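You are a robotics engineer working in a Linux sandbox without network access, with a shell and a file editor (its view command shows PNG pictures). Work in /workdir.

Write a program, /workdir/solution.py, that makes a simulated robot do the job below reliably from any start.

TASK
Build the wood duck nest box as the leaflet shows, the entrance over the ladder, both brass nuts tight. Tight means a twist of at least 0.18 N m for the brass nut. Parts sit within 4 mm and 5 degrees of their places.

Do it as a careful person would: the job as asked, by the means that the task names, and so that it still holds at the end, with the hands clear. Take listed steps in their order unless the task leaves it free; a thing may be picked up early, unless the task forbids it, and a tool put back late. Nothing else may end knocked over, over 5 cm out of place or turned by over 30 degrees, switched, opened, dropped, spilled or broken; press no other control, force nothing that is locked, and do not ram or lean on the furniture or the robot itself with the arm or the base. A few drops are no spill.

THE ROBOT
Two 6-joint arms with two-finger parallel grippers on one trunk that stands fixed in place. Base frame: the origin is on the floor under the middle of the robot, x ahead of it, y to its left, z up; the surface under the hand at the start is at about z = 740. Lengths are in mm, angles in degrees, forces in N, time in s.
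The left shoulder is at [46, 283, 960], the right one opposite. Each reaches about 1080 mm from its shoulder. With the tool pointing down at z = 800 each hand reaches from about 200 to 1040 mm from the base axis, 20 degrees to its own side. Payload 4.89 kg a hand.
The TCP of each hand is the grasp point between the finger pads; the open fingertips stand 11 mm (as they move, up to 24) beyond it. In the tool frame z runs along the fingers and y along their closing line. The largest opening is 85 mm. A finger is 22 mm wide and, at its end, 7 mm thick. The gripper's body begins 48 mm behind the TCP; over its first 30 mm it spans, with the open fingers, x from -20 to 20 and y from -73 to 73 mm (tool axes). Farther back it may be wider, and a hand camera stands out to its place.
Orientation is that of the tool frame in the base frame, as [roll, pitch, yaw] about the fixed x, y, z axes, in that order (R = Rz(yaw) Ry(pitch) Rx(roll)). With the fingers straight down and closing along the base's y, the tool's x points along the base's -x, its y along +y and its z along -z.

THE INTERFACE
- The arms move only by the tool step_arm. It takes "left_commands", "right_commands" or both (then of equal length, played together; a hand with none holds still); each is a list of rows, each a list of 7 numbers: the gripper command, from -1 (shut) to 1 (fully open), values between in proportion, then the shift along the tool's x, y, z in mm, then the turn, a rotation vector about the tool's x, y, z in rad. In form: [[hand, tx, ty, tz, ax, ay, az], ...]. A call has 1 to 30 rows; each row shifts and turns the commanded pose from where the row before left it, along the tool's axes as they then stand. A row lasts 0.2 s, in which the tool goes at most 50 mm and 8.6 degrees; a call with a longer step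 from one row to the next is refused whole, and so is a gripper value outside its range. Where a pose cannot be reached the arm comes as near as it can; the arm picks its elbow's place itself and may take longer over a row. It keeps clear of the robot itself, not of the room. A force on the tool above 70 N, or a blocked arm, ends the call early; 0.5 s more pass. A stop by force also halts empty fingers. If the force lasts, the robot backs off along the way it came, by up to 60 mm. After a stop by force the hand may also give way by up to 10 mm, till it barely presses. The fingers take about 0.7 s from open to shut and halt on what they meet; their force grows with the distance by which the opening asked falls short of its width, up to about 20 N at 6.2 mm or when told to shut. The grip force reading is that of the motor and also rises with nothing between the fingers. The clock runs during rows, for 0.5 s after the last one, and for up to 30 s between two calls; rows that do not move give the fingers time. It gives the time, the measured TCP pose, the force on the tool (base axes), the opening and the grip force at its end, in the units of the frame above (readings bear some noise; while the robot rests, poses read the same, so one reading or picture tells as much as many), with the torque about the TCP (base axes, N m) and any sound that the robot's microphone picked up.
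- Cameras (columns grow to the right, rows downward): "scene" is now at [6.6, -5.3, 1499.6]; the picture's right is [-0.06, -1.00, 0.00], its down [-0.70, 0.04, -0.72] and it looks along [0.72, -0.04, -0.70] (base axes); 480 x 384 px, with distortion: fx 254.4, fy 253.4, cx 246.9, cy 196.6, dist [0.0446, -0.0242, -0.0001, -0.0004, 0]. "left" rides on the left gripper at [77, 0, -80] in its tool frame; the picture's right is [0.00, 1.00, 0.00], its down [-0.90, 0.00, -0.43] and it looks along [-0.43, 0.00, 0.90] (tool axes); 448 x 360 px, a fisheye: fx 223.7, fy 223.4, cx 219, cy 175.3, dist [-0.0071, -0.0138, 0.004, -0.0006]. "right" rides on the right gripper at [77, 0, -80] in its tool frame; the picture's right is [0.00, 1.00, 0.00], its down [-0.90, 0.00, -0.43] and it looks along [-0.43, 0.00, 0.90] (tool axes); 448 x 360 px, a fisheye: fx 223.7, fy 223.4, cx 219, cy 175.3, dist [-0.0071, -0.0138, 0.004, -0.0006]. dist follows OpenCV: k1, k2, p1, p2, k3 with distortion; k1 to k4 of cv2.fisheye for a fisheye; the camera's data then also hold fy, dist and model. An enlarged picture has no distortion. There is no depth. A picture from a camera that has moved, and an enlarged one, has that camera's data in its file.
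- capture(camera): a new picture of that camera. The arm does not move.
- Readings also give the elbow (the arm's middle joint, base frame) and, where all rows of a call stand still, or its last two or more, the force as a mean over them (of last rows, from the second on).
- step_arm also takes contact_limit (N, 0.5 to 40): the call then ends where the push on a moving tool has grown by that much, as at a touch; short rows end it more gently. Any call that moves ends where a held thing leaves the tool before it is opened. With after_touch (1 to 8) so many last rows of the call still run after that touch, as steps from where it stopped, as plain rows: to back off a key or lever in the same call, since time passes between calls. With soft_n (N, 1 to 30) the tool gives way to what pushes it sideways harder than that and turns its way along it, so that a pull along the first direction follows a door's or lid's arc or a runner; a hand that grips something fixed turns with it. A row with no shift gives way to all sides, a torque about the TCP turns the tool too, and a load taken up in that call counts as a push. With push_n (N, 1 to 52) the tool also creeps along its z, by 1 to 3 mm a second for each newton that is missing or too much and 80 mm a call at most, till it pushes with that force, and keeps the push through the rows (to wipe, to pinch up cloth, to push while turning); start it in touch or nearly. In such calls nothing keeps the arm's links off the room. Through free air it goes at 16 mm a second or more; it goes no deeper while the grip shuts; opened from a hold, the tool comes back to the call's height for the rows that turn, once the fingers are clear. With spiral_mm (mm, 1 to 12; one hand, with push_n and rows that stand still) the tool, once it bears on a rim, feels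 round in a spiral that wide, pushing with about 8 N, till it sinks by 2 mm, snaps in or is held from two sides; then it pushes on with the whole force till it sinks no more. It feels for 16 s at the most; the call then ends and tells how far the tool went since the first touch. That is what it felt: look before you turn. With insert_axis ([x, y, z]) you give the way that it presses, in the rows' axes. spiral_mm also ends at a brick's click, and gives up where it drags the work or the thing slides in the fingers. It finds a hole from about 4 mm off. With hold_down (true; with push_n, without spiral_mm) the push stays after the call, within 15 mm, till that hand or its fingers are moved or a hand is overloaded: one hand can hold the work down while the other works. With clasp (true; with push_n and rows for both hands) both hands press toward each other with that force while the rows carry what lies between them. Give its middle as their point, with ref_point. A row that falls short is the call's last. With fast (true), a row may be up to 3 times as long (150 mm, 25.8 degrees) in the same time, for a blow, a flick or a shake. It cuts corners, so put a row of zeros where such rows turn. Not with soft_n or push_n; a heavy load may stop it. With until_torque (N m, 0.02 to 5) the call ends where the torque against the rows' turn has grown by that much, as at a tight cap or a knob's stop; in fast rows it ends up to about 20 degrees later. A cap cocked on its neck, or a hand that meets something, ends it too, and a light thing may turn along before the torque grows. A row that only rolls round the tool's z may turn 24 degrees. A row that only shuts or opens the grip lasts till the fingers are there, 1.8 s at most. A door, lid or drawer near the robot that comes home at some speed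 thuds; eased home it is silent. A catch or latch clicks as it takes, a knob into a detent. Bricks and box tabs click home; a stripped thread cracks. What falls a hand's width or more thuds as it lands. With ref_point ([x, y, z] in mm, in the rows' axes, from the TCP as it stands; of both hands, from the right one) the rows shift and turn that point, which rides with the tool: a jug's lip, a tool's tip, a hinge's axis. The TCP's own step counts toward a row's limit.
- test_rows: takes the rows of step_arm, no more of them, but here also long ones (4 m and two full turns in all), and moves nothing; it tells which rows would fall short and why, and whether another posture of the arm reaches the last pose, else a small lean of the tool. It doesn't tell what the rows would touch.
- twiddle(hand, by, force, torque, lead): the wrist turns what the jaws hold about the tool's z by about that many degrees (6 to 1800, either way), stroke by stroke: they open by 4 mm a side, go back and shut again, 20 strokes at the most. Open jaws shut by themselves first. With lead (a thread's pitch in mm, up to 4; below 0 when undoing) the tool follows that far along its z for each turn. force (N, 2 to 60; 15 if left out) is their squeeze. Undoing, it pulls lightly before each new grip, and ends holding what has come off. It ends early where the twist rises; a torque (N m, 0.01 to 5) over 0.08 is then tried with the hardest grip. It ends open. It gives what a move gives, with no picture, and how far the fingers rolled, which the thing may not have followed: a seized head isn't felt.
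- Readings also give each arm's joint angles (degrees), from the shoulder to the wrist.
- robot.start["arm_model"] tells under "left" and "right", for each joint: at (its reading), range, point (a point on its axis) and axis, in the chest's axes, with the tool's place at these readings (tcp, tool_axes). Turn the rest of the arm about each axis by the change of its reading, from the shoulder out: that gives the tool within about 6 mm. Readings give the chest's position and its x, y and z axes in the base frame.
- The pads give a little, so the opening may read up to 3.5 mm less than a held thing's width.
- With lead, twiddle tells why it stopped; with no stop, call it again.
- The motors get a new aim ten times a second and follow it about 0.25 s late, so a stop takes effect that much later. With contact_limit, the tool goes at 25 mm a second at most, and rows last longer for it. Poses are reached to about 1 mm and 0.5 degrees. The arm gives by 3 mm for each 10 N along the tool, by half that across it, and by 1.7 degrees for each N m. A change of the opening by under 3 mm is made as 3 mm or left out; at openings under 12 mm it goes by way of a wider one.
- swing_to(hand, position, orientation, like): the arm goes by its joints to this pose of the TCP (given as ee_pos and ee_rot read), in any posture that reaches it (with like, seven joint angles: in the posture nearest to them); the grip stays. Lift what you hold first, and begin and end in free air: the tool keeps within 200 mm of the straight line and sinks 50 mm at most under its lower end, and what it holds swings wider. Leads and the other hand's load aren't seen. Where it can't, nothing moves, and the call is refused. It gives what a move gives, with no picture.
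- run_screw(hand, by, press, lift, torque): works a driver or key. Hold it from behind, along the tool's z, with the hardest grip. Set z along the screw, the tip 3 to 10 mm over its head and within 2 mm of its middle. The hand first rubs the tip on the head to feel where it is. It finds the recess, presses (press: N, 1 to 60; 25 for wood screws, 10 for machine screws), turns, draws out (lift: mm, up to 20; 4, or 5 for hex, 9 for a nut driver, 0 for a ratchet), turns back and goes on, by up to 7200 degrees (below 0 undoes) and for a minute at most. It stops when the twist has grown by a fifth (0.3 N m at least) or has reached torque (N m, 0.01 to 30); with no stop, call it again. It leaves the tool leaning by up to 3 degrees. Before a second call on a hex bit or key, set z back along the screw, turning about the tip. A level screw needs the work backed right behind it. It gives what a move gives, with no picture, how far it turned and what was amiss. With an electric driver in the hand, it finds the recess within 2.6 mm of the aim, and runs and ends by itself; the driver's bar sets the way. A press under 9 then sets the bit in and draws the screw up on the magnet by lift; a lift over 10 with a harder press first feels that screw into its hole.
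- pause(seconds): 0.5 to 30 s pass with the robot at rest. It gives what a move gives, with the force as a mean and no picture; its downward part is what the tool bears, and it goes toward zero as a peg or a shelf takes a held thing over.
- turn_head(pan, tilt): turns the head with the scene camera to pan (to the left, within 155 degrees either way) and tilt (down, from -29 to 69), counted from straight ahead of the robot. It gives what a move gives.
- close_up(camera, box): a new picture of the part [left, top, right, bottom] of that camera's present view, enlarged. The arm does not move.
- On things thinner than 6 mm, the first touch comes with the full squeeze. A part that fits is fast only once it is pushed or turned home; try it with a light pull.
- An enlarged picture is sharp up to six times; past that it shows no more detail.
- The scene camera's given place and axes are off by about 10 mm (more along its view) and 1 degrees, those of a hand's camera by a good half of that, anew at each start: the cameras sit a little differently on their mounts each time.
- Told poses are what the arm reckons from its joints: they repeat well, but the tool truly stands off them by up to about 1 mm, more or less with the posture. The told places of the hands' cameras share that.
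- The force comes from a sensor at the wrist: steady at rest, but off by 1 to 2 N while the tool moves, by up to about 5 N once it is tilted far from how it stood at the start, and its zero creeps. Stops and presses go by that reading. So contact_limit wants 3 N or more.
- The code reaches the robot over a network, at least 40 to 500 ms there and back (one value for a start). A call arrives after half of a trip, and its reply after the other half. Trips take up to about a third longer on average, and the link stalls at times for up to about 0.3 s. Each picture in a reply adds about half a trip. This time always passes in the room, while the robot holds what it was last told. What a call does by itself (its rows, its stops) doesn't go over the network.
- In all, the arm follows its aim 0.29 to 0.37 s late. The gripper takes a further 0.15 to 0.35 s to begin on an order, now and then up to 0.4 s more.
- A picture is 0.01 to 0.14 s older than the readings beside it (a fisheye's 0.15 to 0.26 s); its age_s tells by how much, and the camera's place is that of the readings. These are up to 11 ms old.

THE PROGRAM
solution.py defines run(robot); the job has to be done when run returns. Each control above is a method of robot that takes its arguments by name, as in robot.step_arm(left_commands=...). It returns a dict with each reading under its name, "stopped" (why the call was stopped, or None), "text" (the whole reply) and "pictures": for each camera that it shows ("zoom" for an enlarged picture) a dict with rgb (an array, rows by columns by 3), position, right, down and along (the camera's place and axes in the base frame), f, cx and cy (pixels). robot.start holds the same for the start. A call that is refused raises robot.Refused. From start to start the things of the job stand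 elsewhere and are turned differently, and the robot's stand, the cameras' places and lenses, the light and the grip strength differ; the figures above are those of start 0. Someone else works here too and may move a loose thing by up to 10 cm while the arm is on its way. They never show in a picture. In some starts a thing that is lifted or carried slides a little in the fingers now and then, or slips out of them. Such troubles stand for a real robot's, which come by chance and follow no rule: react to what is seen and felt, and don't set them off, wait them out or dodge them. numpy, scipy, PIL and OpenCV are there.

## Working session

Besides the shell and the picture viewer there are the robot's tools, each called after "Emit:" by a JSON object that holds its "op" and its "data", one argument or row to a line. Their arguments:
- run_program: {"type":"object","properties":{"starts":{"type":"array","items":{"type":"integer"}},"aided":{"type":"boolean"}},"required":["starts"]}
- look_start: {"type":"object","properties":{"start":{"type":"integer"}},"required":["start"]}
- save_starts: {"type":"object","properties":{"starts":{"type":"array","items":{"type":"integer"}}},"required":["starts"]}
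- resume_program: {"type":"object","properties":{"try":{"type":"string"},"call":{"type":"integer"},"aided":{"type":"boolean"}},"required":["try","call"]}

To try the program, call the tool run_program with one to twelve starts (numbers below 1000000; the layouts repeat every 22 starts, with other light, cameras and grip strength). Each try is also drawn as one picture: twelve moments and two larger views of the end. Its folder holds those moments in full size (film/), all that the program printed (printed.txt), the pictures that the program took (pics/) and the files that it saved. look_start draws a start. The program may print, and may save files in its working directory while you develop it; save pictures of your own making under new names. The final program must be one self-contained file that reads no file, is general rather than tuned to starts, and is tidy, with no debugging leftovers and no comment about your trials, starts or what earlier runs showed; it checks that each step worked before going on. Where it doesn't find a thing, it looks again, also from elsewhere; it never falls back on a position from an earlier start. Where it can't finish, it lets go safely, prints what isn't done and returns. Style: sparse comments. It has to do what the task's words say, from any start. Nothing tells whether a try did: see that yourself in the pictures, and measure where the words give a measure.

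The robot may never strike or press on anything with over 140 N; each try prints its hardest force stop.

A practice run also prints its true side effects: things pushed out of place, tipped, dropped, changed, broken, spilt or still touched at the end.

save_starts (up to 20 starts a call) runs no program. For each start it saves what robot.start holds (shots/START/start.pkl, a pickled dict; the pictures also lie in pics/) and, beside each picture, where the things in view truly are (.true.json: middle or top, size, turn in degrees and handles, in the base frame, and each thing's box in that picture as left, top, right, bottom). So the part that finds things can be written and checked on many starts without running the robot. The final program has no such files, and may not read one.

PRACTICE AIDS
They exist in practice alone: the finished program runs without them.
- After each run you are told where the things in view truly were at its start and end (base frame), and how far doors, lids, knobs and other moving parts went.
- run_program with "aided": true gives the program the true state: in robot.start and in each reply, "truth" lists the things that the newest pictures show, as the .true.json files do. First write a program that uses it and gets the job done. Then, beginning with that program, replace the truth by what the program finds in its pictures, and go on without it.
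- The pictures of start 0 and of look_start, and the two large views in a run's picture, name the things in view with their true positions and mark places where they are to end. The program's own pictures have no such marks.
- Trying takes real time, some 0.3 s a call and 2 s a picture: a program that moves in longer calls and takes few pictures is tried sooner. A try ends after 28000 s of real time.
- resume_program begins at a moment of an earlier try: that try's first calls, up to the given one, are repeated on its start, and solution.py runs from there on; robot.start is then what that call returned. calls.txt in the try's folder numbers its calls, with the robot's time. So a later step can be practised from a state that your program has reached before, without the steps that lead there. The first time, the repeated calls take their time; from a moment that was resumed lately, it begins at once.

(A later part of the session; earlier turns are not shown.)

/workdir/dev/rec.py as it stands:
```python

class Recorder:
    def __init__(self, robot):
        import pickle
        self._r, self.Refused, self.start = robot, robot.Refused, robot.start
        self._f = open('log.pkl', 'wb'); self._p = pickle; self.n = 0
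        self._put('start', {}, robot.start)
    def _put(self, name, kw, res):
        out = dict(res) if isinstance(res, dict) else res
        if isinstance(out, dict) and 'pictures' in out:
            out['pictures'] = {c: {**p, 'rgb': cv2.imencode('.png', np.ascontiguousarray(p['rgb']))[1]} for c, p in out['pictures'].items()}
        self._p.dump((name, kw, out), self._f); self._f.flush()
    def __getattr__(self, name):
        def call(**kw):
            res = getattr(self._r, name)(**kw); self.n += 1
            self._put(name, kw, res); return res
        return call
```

View /workdir/dev/v/a.png

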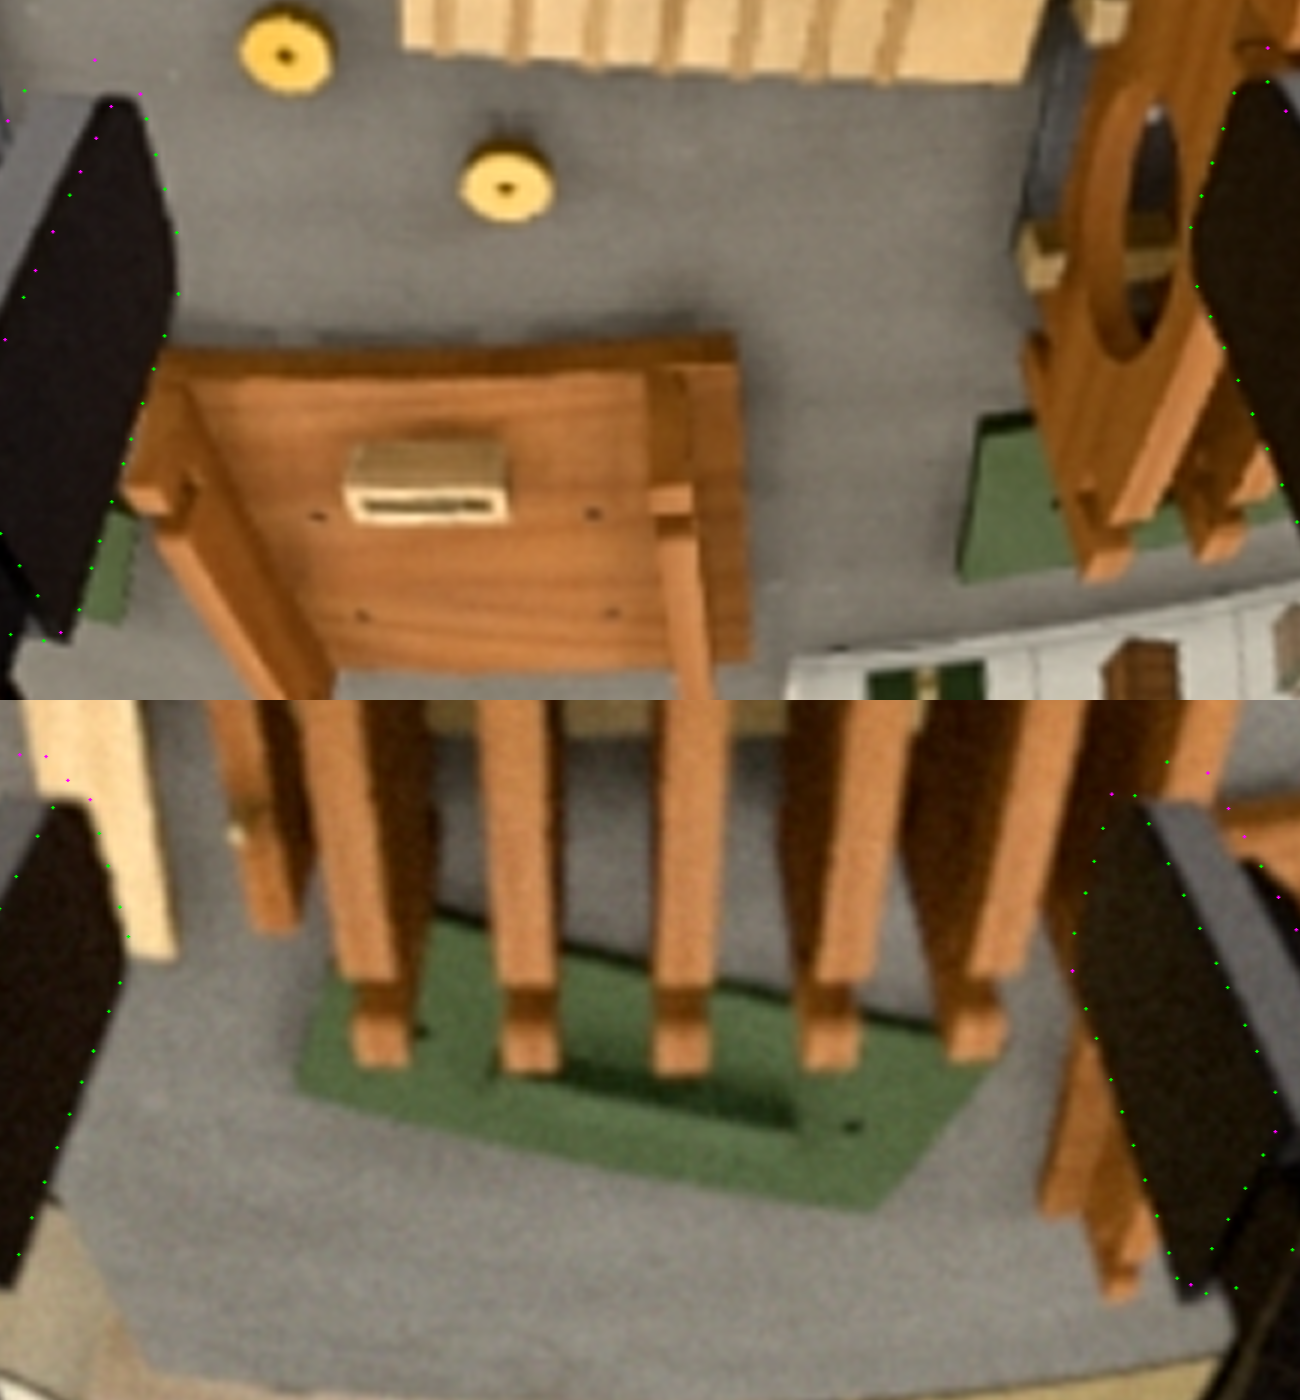

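```bash
cd /workdir && cmp solution.py final_v3.py && echo same && wc -l solution.py && ls && cat dev/build.sh && ls runs | tail -15
```

```text
same
2132 solution.py
dev
final_v1.py
final_v2.py
final_v3.py
pics
runs
shots
solution.py
src
src_bak_0340
src_bak_0900
src_bak_1130
src_bak_1230
src_bak_1350
src_bak_1510
src_bak_1640
src_bak_1815
start0
#!/bin/bash
cd /workdir; python - <<'PY'
import re,glob
s=''.join(open(f).read() for f in sorted(glob.glob('src/[a-y]_*.py')))
s=re.sub(r'\n+(# -{20,})',r'\n\n\n\1',s)
compile(s,'solution.py','exec'); open('solution.py','w').write(s); print(s.count('\n'),'lines')
PY
031_start175
031_start176
032_start170
033_start177
033_start178
033_start179
033_start180
033_start181
033_start182
033_start183
033_start184
033_start185
033_start186
033_start187
033_start188
```

```bash
cd /workdir && cat src/c_vision.py
```

```text
# ---------------------------------------------------------------- pictures and model fitting

FRAME = np.array([p for p in itertools.product(np.linspace(-1, 1, 5), repeat=3) if np.isin(p, (-1, 1)).sum() > 1])


def first_hit(origins, rays, bodies, slack=0.7):
    """At which multiple of its length each ray first meets one of the bodies."""
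    out = np.full(len(rays), np.inf)
    for body in bodies:
        for pose, half in zip(body.pose @ body.shape.poses, body.shape.halves - slack):
            start, ray = (origins - pose[:3, 3]) @ pose[:3, :3], rays @ pose[:3, :3]
            ray = 1 / np.where(np.abs(ray) < 1e-6, 1e-6, ray)
            a, b = (-half - start) * ray, (half - start) * ray
            enter, leave = np.minimum(a, b).max(1), np.maximum(a, b).min(1)
            out = np.where((enter < leave) & (leave > 0), np.minimum(enter, out), out)
    return out


def pick(image, uv, mode=cv2.INTER_LINEAR):
    """The image's values at a table of pixels; 0 outside it."""
    uv = uv.astype(np.float32)
    return cv2.remap(image, uv[..., 0], uv[..., 1], mode)


class Camera:
    """pose is the error of the camera's mount, grey the table's colour as it sees it."""

    def __init__(self, name):
        self.name, self.pose, self.grey = name, np.eye(4), None
        self.spread = [10, 10, 12, 1, 1, 1] if name == "scene" else [4, 4, 5, 0.5, 0.5, 0.5]


class View:
    def __init__(self, picture, camera, gap=85.0):
        self.camera, self.rgb = camera, picture["rgb"]
        self.model = picture.get("model", "pinhole")
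        self.dist = picture.get("dist")
        self.focal = np.array([picture["f"], picture.get("fy", picture["f"])])
        self.centre = np.array([picture["cx"], picture["cy"]])
        axes = np.array([picture["right"], picture["down"], picture["along"]]).T
        self.told = frame(Rotation.from_matrix(axes).as_matrix(), picture["position"])
        self.tool = self.told @ inv(CAMERA)
        self.own = [] if camera.name == "scene" else [Body("gripper", fingers_shape(gap), self.tool)]

    @property
    def pose(self):
        return self.told @ self.camera.pose

    def pixels(self, P):
        k = self.dist
        if self.model == "fisheye":
            r = np.maximum(np.hypot(P[..., 0], P[..., 1]), 1e-6)
            t = np.arctan2(r, P[..., 2])
            u = t * t
            scale = t * (1 + u * (k[0] + u * (k[1] + u * (k[2] + u * k[3])))) / r
            return self.centre + self.focal * P[..., :2] * np.where(t < 1.4, scale, 1e3)[..., None]
        xy = P[..., :2] / np.maximum(P[..., 2:], 1e-3)
        if self.model == "radial":
            u = np.minimum((xy ** 2).sum(-1, keepdims=True), 2.0)
            x, y = xy[..., :1], xy[..., 1:]
            xy = xy * (1 + u * (k[0] + u * (k[1] + u * k[4]))) + np.concatenate(
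                [2 * k[2] * x * y + k[3] * (u + 2 * x * x), k[2] * (u + 2 * y * y) + 2 * k[3] * x * y], -1)
        return self.centre + self.focal * xy

    def project(self, P):
        return self.pixels(apply(inv(self.pose), P))

    def inside(self, uv, margin=3):
        h, w = self.rgb.shape[:2]
        ok = (uv >= margin).all(-1) & (uv[..., 0] < w - margin) & (uv[..., 1] < h - margin)
        if self.model == "fisheye":
            ok &= np.linalg.norm(uv - self.centre, axis=-1) < 216 - margin
        return ok

    def hidden(self, P, bodies):
        """Which points have one of the bodies between them and the camera."""
        return first_hit(self.pose[:3, 3], P - self.pose[:3, 3], list(bodies) + self.own) < 1

    def covered(self, uv, bodies):
        """Which pixels lie on or right beside one of the bodies."""
        mask = np.zeros(self.rgb.shape[:2], np.uint8)
        for body in list(bodies) + self.own:
            for pose, half in zip(inv(self.pose) @ body.pose @ body.shape.poses, body.shape.halves):
                P = apply(pose, FRAME * half)
                P = P[P[:, 2] > np.maximum(5, 0.22 * np.hypot(P[:, 0], P[:, 1]))]
                if len(P) > 2:
                    cv2.fillConvexPoly(mask, cv2.convexHull(np.round(self.pixels(P)).astype(np.int32)), 1)
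        return pick(cv2.dilate(mask, np.ones((3, 3))), uv, cv2.INTER_NEAREST) > 0

    def tones(self):
        return cv2.GaussianBlur(np.log(self.rgb.astype(np.float32) + 25), (0, 0), 0.7)

    def slopes(self):
        """For each pixel the tensor (xx, xy, yy) of its colour's slope, of size 1 at a clear edge."""
        gx, gy = (cv2.Sobel(self.tones, cv2.CV_32F, k, 1 - k, scale=0.25) for k in (1, 0))
        tensor = np.stack([(gx * gx).sum(2), (gx * gy).sum(2), (gy * gy).sum(2)], -1)
        size = np.sqrt(tensor[..., 0] + tensor[..., 2]) + 1e-6
        return tensor * (np.clip((size - 0.04) / 0.25, 0, 1) / size ** 2)[..., None]

    def sample(self, uv):
        uv = uv.astype(np.float32)
        return cv2.remap(self.tones, uv[..., 0], uv[..., 1], cv2.INTER_LINEAR, borderMode=cv2.BORDER_REPLICATE)


def edge_points(view, body, others, spacing=6.0):
    """Points on the body's edges that the view should show, with the edges' directions (body axes)."""
    edges = body.shape.edges
    size = np.linalg.norm(edges[:, 1] - edges[:, 0], axis=1)
    fine = np.maximum(1, np.round(size / 1.2)).astype(int)
    which = np.repeat(np.arange(len(edges)), fine)
    part = (np.arange(len(which)) - np.repeat(np.cumsum(fine) - fine, fine) + 0.5) / fine[which]
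    step = (edges[:, 1] - edges[:, 0])[which]
    P = edges[which, 0] + part[:, None] * step
    uv = view.project(apply(body.pose, P))
    run = np.linalg.norm(view.project(apply(body.pose, P + step / fine[which, None])) - uv, axis=1)
    run = np.where(view.inside(uv, 5), np.minimum(run, spacing), 0)
    clear = (np.minimum(part, 1 - part) * size[which] > 1.2) | (size[which] < 6.5)
    keep = (np.diff(np.floor(np.cumsum(run) / spacing), prepend=0) > 0) & clear
    P, step = P[keep], step[keep]
    seen = ~view.hidden(apply(body.pose, P), [body] + [b for b in others if b is not body])
    return P[seen], unit(step[seen])


def edge_geometry(view, pose, P, D):
    """Pixels, image normals and the gradient of the offset along the normal (camera axes)."""
    M = inv(view.pose) @ pose
    Q = apply(M, P)
    uv = view.pixels(Q)
    J = np.stack([(view.pixels(Q + 0.1 * e) - uv) * 10 for e in np.eye(3)], -1)
    along = unit(np.einsum("nij,nj->ni", J, D @ M[:3, :3].T))
    normal = np.c_[-along[:, 1], along[:, 0]]
    return M, Q, uv, normal, np.einsum("ni,nij->nj", normal, J)


def edge_search(view, uv, normal, reach):
    """Offset (pixels) and strength of the likeliest colour step along each normal."""
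    n = int(min(reach.max(), 45)) + 2
    s = np.arange(-n, n + 1.0)
    line = uv[:, None] + s[:, None] * normal[:, None]
    along = np.c_[normal[:, 1], -normal[:, 0]][:, None]
    tones = sum(view.sample(line + k * along) for k in (-2, 0, 2)) / 3
    slope = np.linalg.norm(tones[:, 2:] - tones[:, :-2], axis=2)
    left, mid, right = slope[:, :-2], slope[:, 1:-1], slope[:, 2:]
    s = s[2:-2]
    worth = np.sqrt(np.minimum(mid, 0.5)) * np.exp(-(s / reach[:, None]) ** 2)
    worth *= (mid >= left) & (mid > right) & (np.abs(s) <= reach[:, None])
    rows, best = np.arange(len(uv)), worth.argmax(1)
    left, mid, right = left[rows, best], mid[rows, best], right[rows, best]
    offset = s[best] + np.clip(0.5 * (right - left) / np.maximum(2 * mid - left - right, 1e-6), -0.5, 0.5)
    return offset, np.where(worth[rows, best] > 0, mid, 0)


def fit(views, loose, others=(), reach=6.0):
    """Moves bodies (and camera mounts) till their edges lie on those in the views.

    loose maps each body or camera to its six prior spreads (mm, degrees; own axes).
    Returns for each body the share of its edge points that were found, and their number.
    """
    keys, first = list(loose), [k.pose for k in loose]
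    spread = np.maximum(np.concatenate(list(loose.values())), 1e-4)
    bodies = [k for k in keys if isinstance(k, Body)]
    everything = bodies + [b for b in others if b not in bodies]
    moved = np.zeros(len(spread))
    reaches = [reach * 0.6 ** k for k in range(9) if reach * 0.6 ** k > 1.2] + [1.0, 1.0]
    for turn, span in enumerate(reaches):
        if turn in (0, len(reaches) - 2):
            points = [(v, b, *edge_points(v, b, everything)) for v in views for b in bodies]
            points = [p for p in points if len(p[2])]
        matches = []
        for view, body, P, D in points:
            _, _, uv, normal, slope = edge_geometry(view, body.pose, P, D)
            window = np.maximum(span * np.linalg.norm(slope, axis=1), 2.5)
            offset, strength = edge_search(view, uv, normal, window)
            matches.append((uv + offset[:, None] * normal, np.clip((strength - 0.03) / 0.12, 0, 1), window))
        for softness in (0.5, 0.35, 0.25):
            H, b = np.diag(spread ** -2.0), -moved / spread ** 2
            found = {body: [0, 0] for body in bodies}
            for (view, body, P, D), (target, trust, window) in zip(points, matches):
                M, Q, uv, normal, slope = edge_geometry(view, body.pose, P, D)
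                error = ((target - uv) * normal).sum(1)
                weight = trust / (1 + (error / (softness * window)) ** 2) ** 2 / (0.6 * window) ** 2
                own = slope @ M[:3, :3]
                J = np.zeros((len(P), len(spread)))
                k = 6 * keys.index(body)
                J[:, k:k + 6] = np.c_[own, np.radians(np.cross(P, own))]
                if view.camera in loose:
                    k = 6 * keys.index(view.camera)
                    J[:, k:k + 6] = -np.c_[slope, np.radians(np.cross(Q, slope))]
                H += J.T @ (J * weight[:, None])
                b += J.T @ (weight * error)
                close = np.abs(error) < np.maximum(1.2, 0.6 * np.linalg.norm(slope, axis=1))
                found[body][0] += int((close & (trust > 0.25)).sum())
                found[body][1] += len(P)
            moved += np.linalg.solve(H, b)
            for k, key in enumerate(keys):
                key.pose = first[k] @ twist(moved[6 * k:6 * k + 6])
    return {body: (hits / max(count, 1), count) for body, (hits, count) in found.items()}


def steps(extent, step):
    n = int(extent / step + 0.5)
    return np.arange(-n, n + 1) * step


def across(normals):
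    """Weights for a slope tensor that reward a slope along the normal and punish one across it."""
    x, y = normals[..., 0], normals[..., 1]
    return np.stack([1.3 * x * x - 0.3, 2.6 * x * y, 1.3 * y * y - 0.3], -1)


def sweep(view, body, others=(), **ranges):
    """Moves the body to the best of a grid of poses (x, y, z, roll, pitch, yaw; own axes)."""
    P, D = edge_points(view, body, others)
    if len(P) < 8:
        return 0.0
    P, D = P[::len(P) // 300 + 1], D[::len(P) // 300 + 1]
    x, y, z, roll, pitch, yaw = (ranges.get(k, [0.0]) for k in ("x", "y", "z", "roll", "pitch", "yaw"))
    moves = np.array(list(itertools.product(x, y, z)), float)
    grain = max([np.diff(v)[0] for v in (x, y, z) if len(v) > 1], default=1.0)
    slope = edge_geometry(view, body.pose, P, D)[4]
    blur = max(0.8, 0.45 * grain * np.median(np.linalg.norm(slope, axis=1)))
    tensor = cv2.GaussianBlur(view.slopes, (0, 0), blur)
    best, start = -1.0, body.pose
    for turn in itertools.product(roll, pitch, yaw):
        turned = twist(np.r_[0, 0, 0, turn])
        form = across(edge_geometry(view, start @ turned, P, D)[3])
        for chunk in np.array_split(moves, len(moves) // 400 + 1):
            uv = view.project(apply(start, apply(turned, P) + chunk[:, None]))
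            score = (pick(tensor, uv) * form).sum(2).mean(1)
            if score.max() > best:
                best, body.pose = score.max(), start @ shift(*chunk[score.argmax()]) @ turned
    return float(best)


def match(view, body):
    """The share of the body's edges that the view shows at best near its pose, and the pose where it does."""
    best = 0.0, body.pose
    for extent, depth, turn in ((39, 7, 0), (84, 28, 0), (84, 35, 2)):
        trial = body.at(body.pose)
        sweep(view, trial, x=steps(extent, 3), y=steps(extent, 3), z=steps(depth, 7), yaw=steps(turn, 2))
        sweep(view, trial, x=steps(4.5, 1.5), y=steps(3, 1.5), z=steps(6, 3), yaw=steps(2.4, 0.8))
        share = fit([view], {trial: [5, 5, 5, 1, 1, 1]}, reach=3.5)[trial][0]
        best = max(best, (share, trial.pose), key=lambda option: option[0])
        if share > 0.85:
            break
    return best


def calibrate(views, body, spread):
    """Finds the body in the views of one camera, and from the differences the camera's mount; tells if it could."""
    camera, start = views[0].camera, body.pose
    matches = [(view, *match(view, body)) for view in views]
    seen = [(view, inv(view.pose) @ pose) for view, share, pose in matches if share > 0.78]
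    if len(seen) < 2:
        return False
    prior = np.maximum(np.r_[spread, camera.spread], 1e-3)

    def misfit(v):
        errors = [untwist(inv(start @ twist(v[:6])) @ view.told @ twist(v[6:]) @ local) for view, local in seen]
        return np.r_[(np.array(errors) / [1, 1, 1, 0.4, 0.4, 0.2]).ravel(), v / prior]

    v = least_squares(misfit, np.zeros(12), x_scale=prior).x
    body.pose, camera.pose = start @ twist(v[:6]), twist(v[6:])
    return fit([view for view, _ in seen], {body: spread, camera: camera.spread}, reach=2.5)[body][0] > 0.72
```

```bash
cd /workdir && cat src/h_bench.py
```

```text
# ---------------------------------------------------------------- the workbench

class Missing(Failed):
    """The part is not where it was seen."""


class Blocked(Failed):
    """The hands can't get at the part."""


class GiveUp(Failed):
    """Trying again is of no use."""


class Unseen(GiveUp):
    """The part shows nowhere."""


class Bench(Rig):
    """Finds, picks up and puts down the things on the table."""

    def __init__(self, robot):
        super().__init__(robot)
        self.lane, self.racks, self.ajar = None, {}, {}

    def parts(self, kind):
        return [b for b in self.things if b.kind is kind]

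    def park(self, hand):
        home = shift(480, 620 * SIDE[hand], 1130) @ DOWN
        if apart(self.tool(hand), home)[0] > 10:
            self.go(hand, home)

    def call_up(self, hand):
        self.park(HANDS[hand == "left"])

    # -- looking round

    def survey(self):
        self.things = [Body("kit", solid(400, 900, 0, 170), shift(950, 0, TABLE))]
        for hand in HANDS:
            self.park(hand)
        scene = self.look("scene")
        racks = Body("racks", together(full_rack(s).at(shift(y=s * RACK_SIDE)) for s in (1, -1)), shift(740, 0, TABLE))
        sweep(scene, racks, x=steps(120, 4), y=steps(260, 4), yaw=steps(1.5, 1.5))
        sweep(scene, racks, x=steps(48, 4), y=steps(48, 4), z=steps(32, 8), yaw=steps(3, 1))
        fit([scene], {racks: [10, 10, 10, 1, 1, 1]})
        self.lane = shift(*racks.pose[:2, 3], TABLE)
        views = []
        for hand in HANDS:
            views += self.survey_rack(hand)
        racks.pose = self.lane = shift(*np.mean([self.racks[h].pose[:3, 3] for h in HANDS], axis=0))
        x, y = self.lane[:2, 3]
        zooms = [self.look_at("scene", apply(self.lane, rectangle(250, 230, 40).edges[:, 0] + (60, side, 0)))
                 for side in (0, 400, -400)]
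        if calibrate(zooms, racks, [0.3, 0.3, 0, 0, 0, 0]):
            views += zooms
        learn_grey(zooms, (x - 140, x + 460, y - 600, y + 600))
        hand = HANDS[int(y < 0)]
        self.go(hand, flat(x - 10, y, 1100, -90 * SIDE[hand]) @ DOWN)
        views.append(self.look(hand, WIDE))
        self.things = [b for h in HANDS for b in [self.racks[h]] + self.racks[h].boards]
        self.area = x - 180, x + 510, y - 660, y + 660
        self.locate(views, FLOOR, ROOF, ROOF, BATTEN, LADDER)
        self.area = find_table([scene], (x - 340, x + 760, y - 850, y + 850), self.things)
        leaflet = find_leaflet([scene], (x + 160, x + 700, *self.area[2:]), self.things)
        self.things += [leaflet] if leaflet else []
        self.locate(views, NUT, NUT)

    def locate(self, views, *kinds):
        hand_views = [view for view in views if view.camera.name in HANDS]
        for kind in kinds:
            body = find(views, self.area, kind, self.things) or find(hand_views, self.area, kind, self.things)
            self.things.append(body or self.search(Body.of(kind, self.lane), self.lane))

    def survey_rack(self, hand):
        """Measures a rack with that hand's camera, and the camera's mount with it."""
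        side, views = SIDE[hand], []
        stations = ((-40, 260, 390, -90, 0, 0), (20, 335, 310, 0, 10, 10), (-20, 470, 390, 85, 0, 0))
        for back in (0, 45):
            for x, y, z, yaw, tilt, margin in stations:
                self.go(hand, self.lane @ flat(x - back, side * y, z + back, side * yaw) @ rot("y", tilt) @ DOWN)
                views.append(self.look(hand, [99 + margin, 20, 339 - margin, 220]))
            rack = self.racks[hand] = Body("rack", full_rack(side), self.lane @ shift(y=side * RACK_SIDE))
            if calibrate(views, rack, [20, 20, 0, 0, 0, 1]):
                break
        else:
            raise Failed(f"the {hand} rack was not found")
        self.park(hand)
        x, y = self.lane[:2, 3]
        learn_grey(views, (x - 140, x + 460, y - 600, y + 600))
        kinds = [ENTRANCE if hand == "left" else BOARD] + [BOARD] * 5 + [TOP_BOARD]
        rack.shape, rack.boards = RACK, [Body.of(kind, rack.pose @ slot(side, k)) for k, kind in enumerate(kinds)]
        return views

    def viewpoint(self, spot, used):
        """A hand and a pose from which its camera sees the spot, away from the places used; or None."""
        ray = unit(CAMERA[:3, :3] @ (0, -0.3, 1))
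        turns = [rot("z", yaw) @ rot("y", tilt) @ DOWN for yaw in range(0, 360, 30) for tilt in (0, 15, 35, -20, -45)]
        tools = np.array([shift(*spot) @ turn @ shift(*(-CAMERA[:3, 3] - away * ray))
                          for turn in turns for away in (380, 290)])
        eyes = (tools @ CAMERA)[:, :3, 3]
        worse = (sum((np.linalg.norm(eyes - eye, axis=1) < 150) * 10.0 for eye in used) - eyes[:, 2] / 50
                 + (first_hit(eyes, spot - eyes, self.things) < 0.75) * 12.0)
        costs = {hand: self.access(hand, tools, 0, 85, self.obstacles(), 25) + worse for hand in HANDS}
        hand = min(HANDS, key=lambda h: costs[h].min() + (apart(self.tool(h), shift(*spot))[0]) / 300)
        return (hand, tools[costs[hand].argmin()]) if np.isfinite(costs[hand].min()) else None

    def look_round(self, spot, used, closely=False):
        views = []
        for _ in range(3):
            chosen = self.viewpoint(spot, used)
            if chosen:
                hand, pose = chosen
                used.append((pose @ CAMERA)[:3, 3])
                with contextlib.suppress(Failed):
                    self.call_up(hand)
                    self.go(hand, pose)
                    views.append(self.look_at(hand, spot + 35 * FRAME) if closely else self.look(hand, WIDE))
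        return views

    def search(self, body, around):
        """Looks for the body in one place after another, beginning where it is expected."""
        others = [b for b in self.things if b is not body]
        near, _, right, left = self.area
        spots = [(x, y) for x in (near + 150, near + 430) for y in np.linspace(right + 150, left - 150, 4)]
        spots.sort(key=lambda spot: np.linalg.norm(spot - around[:2, 3]))
        used = []
        for x, y in [around[:2, 3]] * 2 + spots:
            ground = 2000 - min(first_hit(np.array([x, y, 2000]), -UP[None], others)[0], 2000 - TABLE)
            spot = np.array([x, y, ground + 20])
            views = self.look_round(spot, used)
            if views:
                follow(views, others)
            found = views and seek(views, body, others, self.area, spot)
            if found and body.kind is NUT:
                spot = apply(body.pose, body.centre)
                views = self.look_round(spot, [], closely=True)
                found = views and seek(views, body, others, self.area, spot, closely=True)
            if found:
                return body
        raise Unseen(f"the {body.name} was not found")

    # -- choosing a grip

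    def access(self, hand, tools, rise, gap, obstacles, margin=2.5):
        """The cost of working at these tool poses and rising from them; inf where the arm can't."""
        way = np.array([raised(tools, z) for z in np.linspace(0, rise, 1 + math.ceil(rise / 30))]
                       + [tools @ shift(z=-min(rise, HOVER))])
        room = self.arms[hand].joints(way)[1].min(0)
        cost, ok = np.full(len(tools), np.inf), (room > 5) & (tools[:, 2, 2] < -0.25)
        if ok.any():
            free = self.clearance(hand, way[:, ok].reshape(-1, 4, 4), gap, obstacles).reshape(len(way), -1).min(0)
            bulk, fingers = self.bulk(hand, tools[ok], gap), len(fingers_shape(gap).poses)
            height = (bulk.centre - bulk.extent())[..., 2] - TABLE
            free = np.minimum(free, height[:, :-fingers].min(1) - 5) * (height.min(1) > 0)
            cost[ok] = np.where(free > margin, 12 / room[ok] + 12 / np.maximum(free, 1), np.inf)
        for pose in self.shunned:
            near = np.linalg.norm(way[..., :3, 3] - pose[:3, 3], axis=-1).min(0) < 30
            cost += 8 * (near & ((tools[:, :3, :3] * pose[:3, :3]).sum((1, 2)) > 2.9))
        return cost + 2.5 * (1 + tools[:, 2, 2]) + 12 * np.maximum(tools[:, 2, 2] + 0.7, 0)

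    def plans(self, body, grips, goals, lift=HOVER, drop=HOVER, margin=2.5):
        """For each goal that the body can be carried to, the cost and the best plan."""
        obstacles, goals, best = self.obstacles([body, self.table]), np.reshape(goals, (-1, 4, 4)), {}
        for hand in HANDS:
            costs = grips.costs + self.access(hand, body.pose @ grips.poses, lift, grips.opening, obstacles, margin)
            pairs = np.argwhere((goals[:, 2, :3] @ grips.poses[:, :3, 2].T < -0.25) & (costs < np.inf))
            ends, holds = np.random.default_rng(0).permutation(pairs)[:9000].T
            totals = costs[holds] + self.access(hand, goals[ends] @ grips.poses[holds], drop, grips.opening, obstacles)
            for cost, end, hold in zip(totals, ends, holds):
                if cost < best.get(end, [np.inf])[0]:
                    best[end] = cost, Plan(hand, grips, grips.poses[hold], goals[end])
        return list(best.values())

    def plan(self, body, grips, goals, lift=HOVER, drop=HOVER):
        """The best way to carry the body to one of the goals, or None."""
        return min(self.plans(body, grips, goals, lift, drop), key=lambda option: option[0], default=(0, None))[1]

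    def free_spots(self, body, half, area, yaws, cell):
        """Poses on the table at which such an outline lies well clear of all but the body, the roomiest first."""
        near, far, right, left = self.area
        poses = np.array([flat(*p, yaw) for p in grid(area, TABLE, cell).reshape(-1, 3) for yaw in yaws])
        room = Boxes.of(solid(*np.add(half, 12), 0, 100), poses)
        low, high = (room.centre - room.extent())[:, 0], (room.centre + room.extent())[:, 0]
        free = np.min([room.distance(self.obstacles([body, self.table])), low[:, 0] - near, far - high[:, 0],
                       low[:, 1] - right, left - high[:, 1]], axis=0)
        return [poses[k] for k in np.argsort(-free.round(-1), kind="stable") if free[k] > 3]

    def places(self, body, attitudes):
        """Free places on the near part of the table for the body in these attitudes, with its turns."""
        half = np.abs(apply(attitudes[0], body.shape.edges)).max((0, 1))[:2]
        near, _, right, left = self.area
        area = near + 80, 1000, right + 80, left - 60
        spots = self.free_spots(body, half, area, range(0, body.kind.period or 30, 30), 40)
        return [spot @ rot("z", turn) @ attitude for spot in spots[::len(spots) // 150 + 1]
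                for turn in range(0, 360, body.kind.period or 90) for attitude in attitudes]

    # -- handling

    def confirm(self, hand, body):
        """Measures the body from where the hand stands; a nut on its rim may have rolled."""
        view = self.look_at(hand, apply(body.pose, body.shape.edges.reshape(-1, 3)))
        spread = [3, 3, 0, 0, 0, 1.5 * (body.kind is not NUT)] if body.level else adrift(body, 1)
        others, found = [b for b in self.things if b is not body], []
        for roll in steps(12, 3) if body.kind is NUT and abs(body.pose[2, 2]) < 0.3 else [0]:
            trial = body.at(body.pose @ shift(roll))
            found.append((*fit([view], {trial: spread}, others, reach=4)[trial], trial.pose))
        share, count, pose = max(found, key=lambda option: option[0])
        if share < (0.36 if body.kind is FLOOR else 0.55) or count < 12:
            raise Missing(f"the {body.name} is not where it was")
        body.pose = pose

    def take(self, body, plan):
        hand, grips = plan.hand, plan.grips
        hover = inv(body.pose) @ raised(body.pose @ plan.grip, HOVER)
        way = Boxes.of(fingers_shape(grips.opening), between(hover, plan.grip, 18))
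        room = way.distance(Boxes.of(body.shape, np.eye(4)))
        if room[0] < (grips.opening - grips.width) / 2 + 1 or room.min() < room[-1] - 0.5:
            hover = plan.grip @ shift(z=-HOVER)
        self.call_up(hand)
        self.go(hand, body.pose @ hover, grips.opening)
        self.confirm(hand, body)
        target = body.pose @ plan.grip
        self.line(hand, body.pose @ between(hover, plan.grip, [0.4])[0], 15)
        self.line(hand, target, 10, rest=1, contact_limit=6)
        if self.tool(hand)[2, 3] > target[2, 3] + 3 or abs(self.grip(hand, 0) - grips.width + 1) > 3.5:
            self.shunned.append(target)
            self.grip(hand, grips.opening)
            self.line(hand, body.pose @ hover)
            raise Missing(f"the {hand} hand missed the {body.name}")
        grip = inv(body.pose) @ self.tool(hand)
        grip[:3, 3] += grip[:3, 1] * ((plan.grip[:3, 3] - grip[:3, 3]) @ grip[:3, 1])
        self.held[hand], self.ajar[hand] = (body, grip), grips.opening

    def measure(self, hand):
        """Measures how the part lies in the fingers, where it may have slid or turned; gives the view."""
        (body, grip), view, tool = self.held[hand], self.look(hand, WHOLE), self.tool(hand)
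        others, merit = [b for b in self.things if b is not body], 0.3
        held = Body(body.name, body.shape.at(inv(grip)), tool)
        slid = dict(x=steps(14, 2), z=steps(18, 2), pitch=steps(12, 2))
        swung = dict(roll=steps(14, 2), pitch=steps(36, 3), yaw=steps(14, 2))
        for ranges in ({}, slid, swung):
            held.pose = tool
            if ranges:
                sweep(view, held, others, **ranges)
            share = fit([view], {held: [2, 0.7, 2, 0.6, 2, 0.6]}, others, reach=4)[held][0]
            if share > merit:
                body.pose, merit = held.pose @ inv(grip), share + 0.08
            if share > (0.6 if body.kind is NUT else 0.75):
                break
        self.held[hand] = body, inv(body.pose) @ tool
        return view

    def release(self, hand, away=None):
        self.held[hand] = None
        self.grip(hand, self.ajar[hand])
        self.line(hand, self.tool(hand) @ shift(z=-HOVER) if away is None else away, 20, rest=1)

    def set_down(self, hand, goal):
        """Stands or lays the held part at the goal."""
        body = self.held[hand][0]
        unsure = body.kind.colour == "cedar"
        self.line(hand, raised(self.tool(hand), HOVER), 15, rest=1)
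        if unsure:
            self.measure(hand)
        self.go(hand, shift(z=35) @ goal @ self.held[hand][1])
        if unsure:
            self.measure(hand)
            self.line(hand, shift(z=15) @ goal @ self.held[hand][1], 10, rest=1)
        self.line(hand, shift(z=-2) @ goal @ self.held[hand][1], 10, contact_limit=4)
        self.release(hand, raised(self.tool(hand), HOVER))
        body.pose = goal
        body.face_up()
        self.confirm(hand, body)

    def put_down(self, hand):
        """Gets rid of what the hand holds, on a free place of the table."""
        body, grip = self.held[hand]
        if body.kind is FLOOR:
            body.pose = levelled(body.pose, TABLE)
            return self.release(hand)
        goals = np.array(self.places(body, either_side_up(body.kind))).reshape(-1, 4, 4)
        costs = self.access(hand, goals @ grip, HOVER, self.ajar[hand], self.obstacles([body, self.table]))
        if not np.isfinite(costs).any():
            raise Failed(f"there is no room to put the {body.name} down")
        return self.set_down(hand, goals[costs.argmin()])

    def persist(self, body, action):
        """Does the action; after a mishap frees the hands, finds the body anew and begins again."""
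        self.shunned, tries = [], 16
        while tries > 0:
            rest, mishap = body.pose, None
            try:
                for hand in HANDS:
                    if self.held[hand]:
                        self.put_down(hand)
                return action()
            except GiveUp:
                raise
            except Failed as trouble:
                print(f"{trouble}: trying again")
                mishap, tries = trouble, tries - (4 if isinstance(trouble, Blocked) else 1)
            if not any(self.held.values()):
                around, body.pose = body.pose, rest if isinstance(mishap, Lost) else body.pose
                self.search(body, around)
        raise GiveUp(f"the {body.name} could not be handled")
```

```bash
cd /workdir && for f in z20 z30 z31 z32 tol ends; do echo "=== $f"; cat dev/$f.py; done; cat dev/mk.py; cat dev/sub.py
```

```text
=== z20
from fitlog import *
import json
from PIL import Image
def view(run,n,job,hand=None,gap=15):
    p=json.load(open(f'../runs/{run}/pics/{n:03d}_zoom.json')); p['rgb']=np.array(Image.open(f'../runs/{run}/pics/{n:03d}_zoom.png').convert('RGB'))
    return View(p,job.cameras[hand],gap)
def job_at(k,run='032_start170'):
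    return loads(open(f'../runs/{run}/check{k}.bin','rb').read())[2]
if __name__=='__main__':
  for k,hand,ns in ((5,'left',[117]),(6,'right',[132]),(7,'right',[146]),(8,'left',[160,166]),(9,'left',[176,178,180,202,208,214,220,226,241,247]),(10,'right',[261]),(11,'right',[274,280]),(12,'left',[289,291,293]),(11,'left',[302,307,313]),(12,'left',[327,332])):
    job=job_at(k)
    for n in ns:
        v=view('031_start170',n,job,hand)
        res=[]
        for x in (-12,0,12):
          for y in (-12,0,12):
            b=job.box.at(job.box.pose@shift(x,y))
            sweep(v,b,x=steps(6,1.5),y=steps(6,1.5),yaw=steps(6,1))
            s=fit([v],{b:[2,2,0,0,0,.7]},reach=3)[b]
            res.append((round(s[0],2),s[1],b.pose[:2,3].round(1).tolist(),round(yaw_of(b.pose),1)))
        res.sort(key=lambda r:-r[0])
        print(k,hand,n,'tool',v.tool[:3,3].round(1),round(yaw_of(v.tool),1),res[0],[r for r in res if np.linalg.norm(np.subtract(r[2],res[0][2]))>3][:1])
=== z30
from z20 import *
import types
def calib(run,y):
    job=types.SimpleNamespace(cameras={h:Camera(h) for h in HANDS})
    ns=sorted(int(f.split('/')[-1][:3]) for f in glob.glob(f'../runs/{run}/pics/*_zoom.png'))
    for hand,k in (('left',ns[:3]),('right',ns[3:6])):
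        rack=Body('rack',full_rack(SIDE[hand]),shift(740,y+SIDE[hand]*335,TABLE))
        print(hand,calibrate([view(run,n,job,hand,85) for n in k],rack,[20,20,0,0,0,1]),rack.pose[:3,3],untwist(job.cameras[hand].pose))
    return job
def built(n):
    s=FLOOR.shape+LADDER.shape.at(FOOT@ON_END); P=[]
    for layer in range(3):
        P+=[shift(0,sd*WALL,PLATE+layer*HEIGHT) for sd in (1,-1)]+[flat(sd*WALL,0,PLATE+(layer+.5)*HEIGHT,90) for sd in (1,-1)]
    return s+together(BOARD.shape.at(p) for p in P[:n]),P[n]
if __name__=='__main__':
    run='033_start186'; job=calib(run,0); ims=[]
    for n,k,hand,gx in ((114,0,'left',-60),(130,1,'right',-11),(144,2,'right',-11),(174,3,'left',-11),(180,3,'left',-11))+tuple((n,4,'left',-55) for n in (194,201,207,213,234,239,278,283,289,294))+((309,5,'right',-11),(335,6,'right',-11),(349,7,'left',-11),(354,7,'left',-11),(360,7,'left',-11),(366,7,'left',-11),(379,8,'left',-11)):
        v=view(run,n,job,hand); shape,place=built(k)
        b=Body('held',BOARD.shape.at(inv(shift(gx,0,105.5)@DOWN)),v.tool); best=(0,)
        for rg in (dict(x=steps(24,2),z=steps(18,2),pitch=steps(27,3)),):
            b.pose=v.tool; sweep(v,b,**rg); sh=fit([v],{b:[2,.7,2,.6,2,.6]},reach=4)[b][0]
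        held=Body.of(BOARD,b.pose@inv(shift(gx,0,105.5)@DOWN))
        box=Body('box',shape,flat(678,0,TABLE,-1)); sweep(v,box,[held],x=steps(12,1.5),y=steps(12,1.5),yaw=steps(4,.7)); s=fit([v],{box:[2,2,0,0,0,.7]},[held],reach=3)[box]
        rel=min((untwist(inv(p)@inv(box.pose)@held.pose) for p in either_way(place)),key=lambda t:abs(t[5]))
        print(n,'box',box.pose[:2,3].round(1),round(yaw_of(box.pose),1),'%.2f'%s[0],'| in hand',untwist(inv(v.tool)@b.pose).round(1),'%.2f'%sh,'| off place',rel.round(1))
        if n in (194,201,234,278,283,349): ims.append(cv2.resize(overlay(v,[box,held],k=1),(500,500)))
    cv2.imwrite('v/a.png',np.vstack([np.hstack(ims[:3]),np.hstack(ims[3:])]))
=== z31
from z30 import *
run='033_start186'; job=calib(run,0); ims=[]
for n,y in ((154,291),(169,291),(189,335),(344,379),(374,203),(125,-203),(138,-247),(304,-291)):
    hand=HANDS[y<0]; v=view(run,n,job,hand,30); b=Body.of(BOARD,shift(740,y,749)); p=b.pose
    s=fit([v],{b:[3,3,3,1,1,1]},reach=4)[b]; print(n,hand,'rack board',untwist(inv(p)@b.pose).round(1),'%.2f'%s[0])
for n,gx in ((174,-11),(180,-11),(194,-55),(349,-11),(354,-11),(379,-11),(130,-11)):
    hand=HANDS[n==130]; v=view(run,n,job,hand)
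    for rg in ({},dict(x=steps(14,2),z=steps(18,2),pitch=steps(12,2))):
        b=Body('held',BOARD.shape.at(inv(shift(gx,0,105.5)@DOWN)),v.tool)
        if rg: sweep(v,b,**rg)
        sh=fit([v],{b:[2,.7,2,.6,2,.6]},reach=4)[b][0]; print(n,untwist(inv(v.tool)@b.pose).round(1),'%.2f'%sh)
        if n in (174,194,349): ims.append(cv2.resize(overlay(v,[b],k=2),(500,500)))
cv2.imwrite('v/a.png',np.vstack([np.hstack(ims[::2]),np.hstack(ims[1::2])]))
=== z32
import os; os.environ['OMP_NUM_THREADS']=os.environ['OPENBLAS_NUM_THREADS']='1'
from z30 import *
rows=[]
for f in sorted(glob.glob('../runs/02[0-9]_*/check1.bin')+glob.glob('../runs/03*/check1.bin')):
    try: job=loads(open(f,'rb').read())[2]
    except Exception as e: continue
    for h in HANDS:
        r=job.racks[h].pose; e=(r[1,3]-SIDE[h]*335+25)%50-25
        rows.append((f.split('/')[2],h,r[0,3]-740,e,yaw_of(r),*untwist(job.cameras[h].pose)))
a=np.array([r[2:] for r in rows]); print(len(a),'mean',a.mean(0),'\nstd',a.std(0))
for r in rows:
    if abs(r[4])>.45 or np.hypot(r[2],r[3])>1.5: print(r[:2],np.round(r[2:],2))
run='033_start186'; job=types.SimpleNamespace(cameras={h:Camera(h) for h in HANDS})
vs=[view(run,n,job,'left',85) for n in (6,9,11)]
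rack=Body('rack',full_rack(1),shift(740,335,TABLE))
for v in vs:
    s,p=match(v,rack); print(s,untwist(inv(rack.pose)@p))
print(calibrate(vs,rack,[20,20,0,0,0,1]),untwist(inv(shift(740,335,TABLE))@rack.pose),untwist(job.cameras['left'].pose))
print([fit([v],{rack:[.01]*6},reach=1)[rack] for v in vs])
cv2.imwrite('v/a.png',np.hstack([cv2.resize(overlay(v,[rack]),(600,500)) for v in vs]))
=== tol
import numpy as np, sys
def check(name, text):
    v=np.array([[float(x) for x in p.split()] for p in text.split(';')]); f=v[0]; best=[]
    for dy in (0,):
        a=np.radians(f[3]+180+dy); R=np.array([[np.cos(a),np.sin(a)],[-np.sin(a),np.cos(a)]])
        q=(v[1:,:2]-f[:2])@R.T
        nominal=np.array([[0,97.5],[0,-97.5],[97.5,0],[-97.5,0],[0,75]])
        e=np.linalg.norm(q[:,None]-nominal,axis=2).min(1); t=np.abs((v[1:,3]-f[3]+45)%90-45)
        print(name,'max %.1f mm (z %.0f)'%(e.max(),v[1+e.argmax(),2]),'max %.0f deg'%t.max())
D={177:'683 1 777 -180;682 99 814 0;781 2 869 90;586 0 869 90;684 -97 924 0;683 98 924 0;781 1 979 90;586 0 979 -90;684 -97 1034 0;683 98 1034 0;684 -96 814 0;586 1 1089 -90;781 0 1089 90;684 98 1135 -1;683 -97 1135 -1;683 76 859 0',
178:'684 64 777 180;684 161 814 0;587 63 869 90;782 63 869 90;685 -35 924 0;684 161 924 0;587 64 979 90;782 63 979 -90;685 -34 1034 0;685 161 1034 0;685 -34 814 0;782 62 1089 -90;587 63 1089 90;684 159 1135 0;684 -34 1135 0;684 139 859 0',
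179:'683 31 777 -180;683 129 814 0;586 31 869 90;781 32 869 90;685 -66 924 0;683 129 924 0;587 31 979 90;782 32 979 -90;686 -66 1034 0;684 129 1034 0;684 -66 814 0;783 31 1089 -90;587 31 1089 91;684 128 1135 0;686 -66 1135 0;683 106 859 0',
180:'680 114 777 -179;680 212 814 0;583 114 869 90;777 114 869 90;680 17 924 0;680 212 924 0;582 115 979 90;777 114 979 -90;679 16 1034 0;679 211 1034 0;681 17 814 0;776 113 1089 -90;581 114 1089 90;679 211 1135 -1;678 16 1135 -1;679 190 859 1',
181:'682 26 777 -180;680 124 814 0;583 27 869 90;779 28 869 90;682 -71 924 0;681 124 924 0;584 26 979 90;779 27 979 -89;682 -71 1034 0;680 124 1034 1;682 -71 814 0;779 28 1089 -89;583 27 1089 91;680 125 1135 0;683 -70 1135 0;681 102 859 0',
182:'684 30 777 -180;683 128 814 0;586 31 869 90;781 31 869 90;684 -67 924 0;683 128 924 0;586 31 979 90;781 32 979 -90;684 -67 1034 0;683 129 1034 0;684 -67 814 0;781 31 1089 -90;586 31 1089 90;683 128 1135 0;683 -66 1135 0;684 106 859 0',
183:'686 1 777 -180;686 99 814 0;588 1 869 90;783 3 869 90;686 -96 924 0;684 100 924 0;588 1 979 91;783 3 979 -89;686 -95 1034 0;685 100 1034 0;686 -96 814 0;783 1 1089 -90;588 3 1089 90;685 99 1135 0;686 -95 1135 0;686 76 859 -180',
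184:'683 33 777 -179;682 130 814 1;585 31 869 91;780 34 869 91;684 -65 924 1;682 130 924 1;586 31 979 91;780 34 979 -89;684 -65 1034 1;681 130 1034 1;684 -65 814 1;780 35 1089 -89;585 31 1089 91;681 131 1135 1;683 -64 1135 1;681 109 859 1',
185:'682 33 777 180;684 130 814 -1;586 35 869 89;781 32 869 89;682 -64 924 -1;685 131 924 -1;586 35 979 89;781 33 979 -91;683 -64 1034 -1;684 132 1034 -1;682 -64 814 0;782 34 1089 -90;586 35 1089 90;684 132 1135 -1;683 -63 1135 -1;683 108 859 0',
186:'673 0 777 178;678 97 814 -2;771 -6 869 87;576 4 869 87;669 -98 924 -3;679 97 924 -3;772 -6 979 87;577 5 979 -93;670 -98 1034 -3;680 97 1034 -3;669 -98 814 -2;578 6 1089 -93;773 -6 1089 87;681 97 1135 -4;670 -97 1135 -4;677 75 859 -3',
187:'680 1 777 -180;680 99 814 0;583 0 869 90;778 2 869 90;681 -96 924 1;680 99 924 0;583 1 979 90;778 2 979 -90;681 -96 1034 0;680 99 1034 0;682 -96 814 0;778 1 1089 -90;583 2 1089 90;681 99 1135 -1;681 -95 1135 -1;681 76 859 0',
188:'683 63 777 -180;683 161 814 0;585 63 869 90;780 63 869 90;682 -35 924 0;682 161 924 0;585 63 979 90;779 63 979 -90;682 -34 1034 0;682 160 1034 0;683 -34 814 0;780 62 1089 -90;585 63 1089 90;681 161 1135 0;682 -34 1135 0;683 138 859 0'}
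if __name__=='__main__':
    for k in D: check(k,D[k])
=== ends
import sys, glob, os
from PIL import Image, ImageDraw
runs = sorted(glob.glob(f'/workdir/runs/{sys.argv[1]}_start*'))
w, h = 375, 330
im = Image.new('RGB', (4 * w, h * ((len(runs) + 3) // 4)))
for i, r in enumerate(runs):
    p = Image.open(sorted(glob.glob(r + '/film/*.png'))[-1]).convert('RGB')
    W, H = p.size
    p = p.crop((int(W * .2), int(H * .15), int(W * .8), int(H * .15 + W * .6 * h / w))).resize((w, h), Image.LANCZOS)
    im.paste(p, (i % 4 * w, i // 4 * h))
    ImageDraw.Draw(im).text((i % 4 * w + 3, i // 4 * h + 3), os.path.basename(r), fill='yellow')
im.save('/workdir/dev/v/ends.png')
"""mk.py LAST [run step] [-q] [NAME=value ...] : development solution.py; prints the call to resume at"""
import sys, glob, base64, os
quick='-q' in sys.argv; argv=[a for a in sys.argv if a!='-q' and '=' not in a]; sets=[a for a in sys.argv if '=' in a]
last=int(argv[1]); cp=''
if len(argv)>2:
    b=open(f'/workdir/runs/{argv[2]}/check{argv[3]}.bin','rb').read(); cp=base64.b64encode(b).decode()
    print([l.strip() for l in open(f'/workdir/runs/{argv[2]}/printed.txt') if f'== {argv[3]} ' in l])
s=''.join(open(f).read() for f in sorted(glob.glob('/workdir/src/[a-y]_*.py'))+['/workdir/dev/rec.py','/workdir/dev/dbg.py'])
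s+=f'LAST={last}\nQUICK={quick}\nCHECKPOINT={cp!r}\nDROPS=0\nSEED=0\nDROP_STEPS=range(99)\nDROP_NAME=""\n'+'\n'.join(sets)+'\n'+open('/workdir/dev/hook.py').read()
compile(s,'solution.py','exec'); open('/workdir/solution.py','w').write(s)
def sub(p,*prs):
    p='/workdir/src/'+p if '/' not in p else p
    s=open(p).read()
    for a,b in prs:
        assert s.count(a)==1,(p,a,s.count(a)); s=s.replace(a,b)
    open(p,'w').write(s)
```

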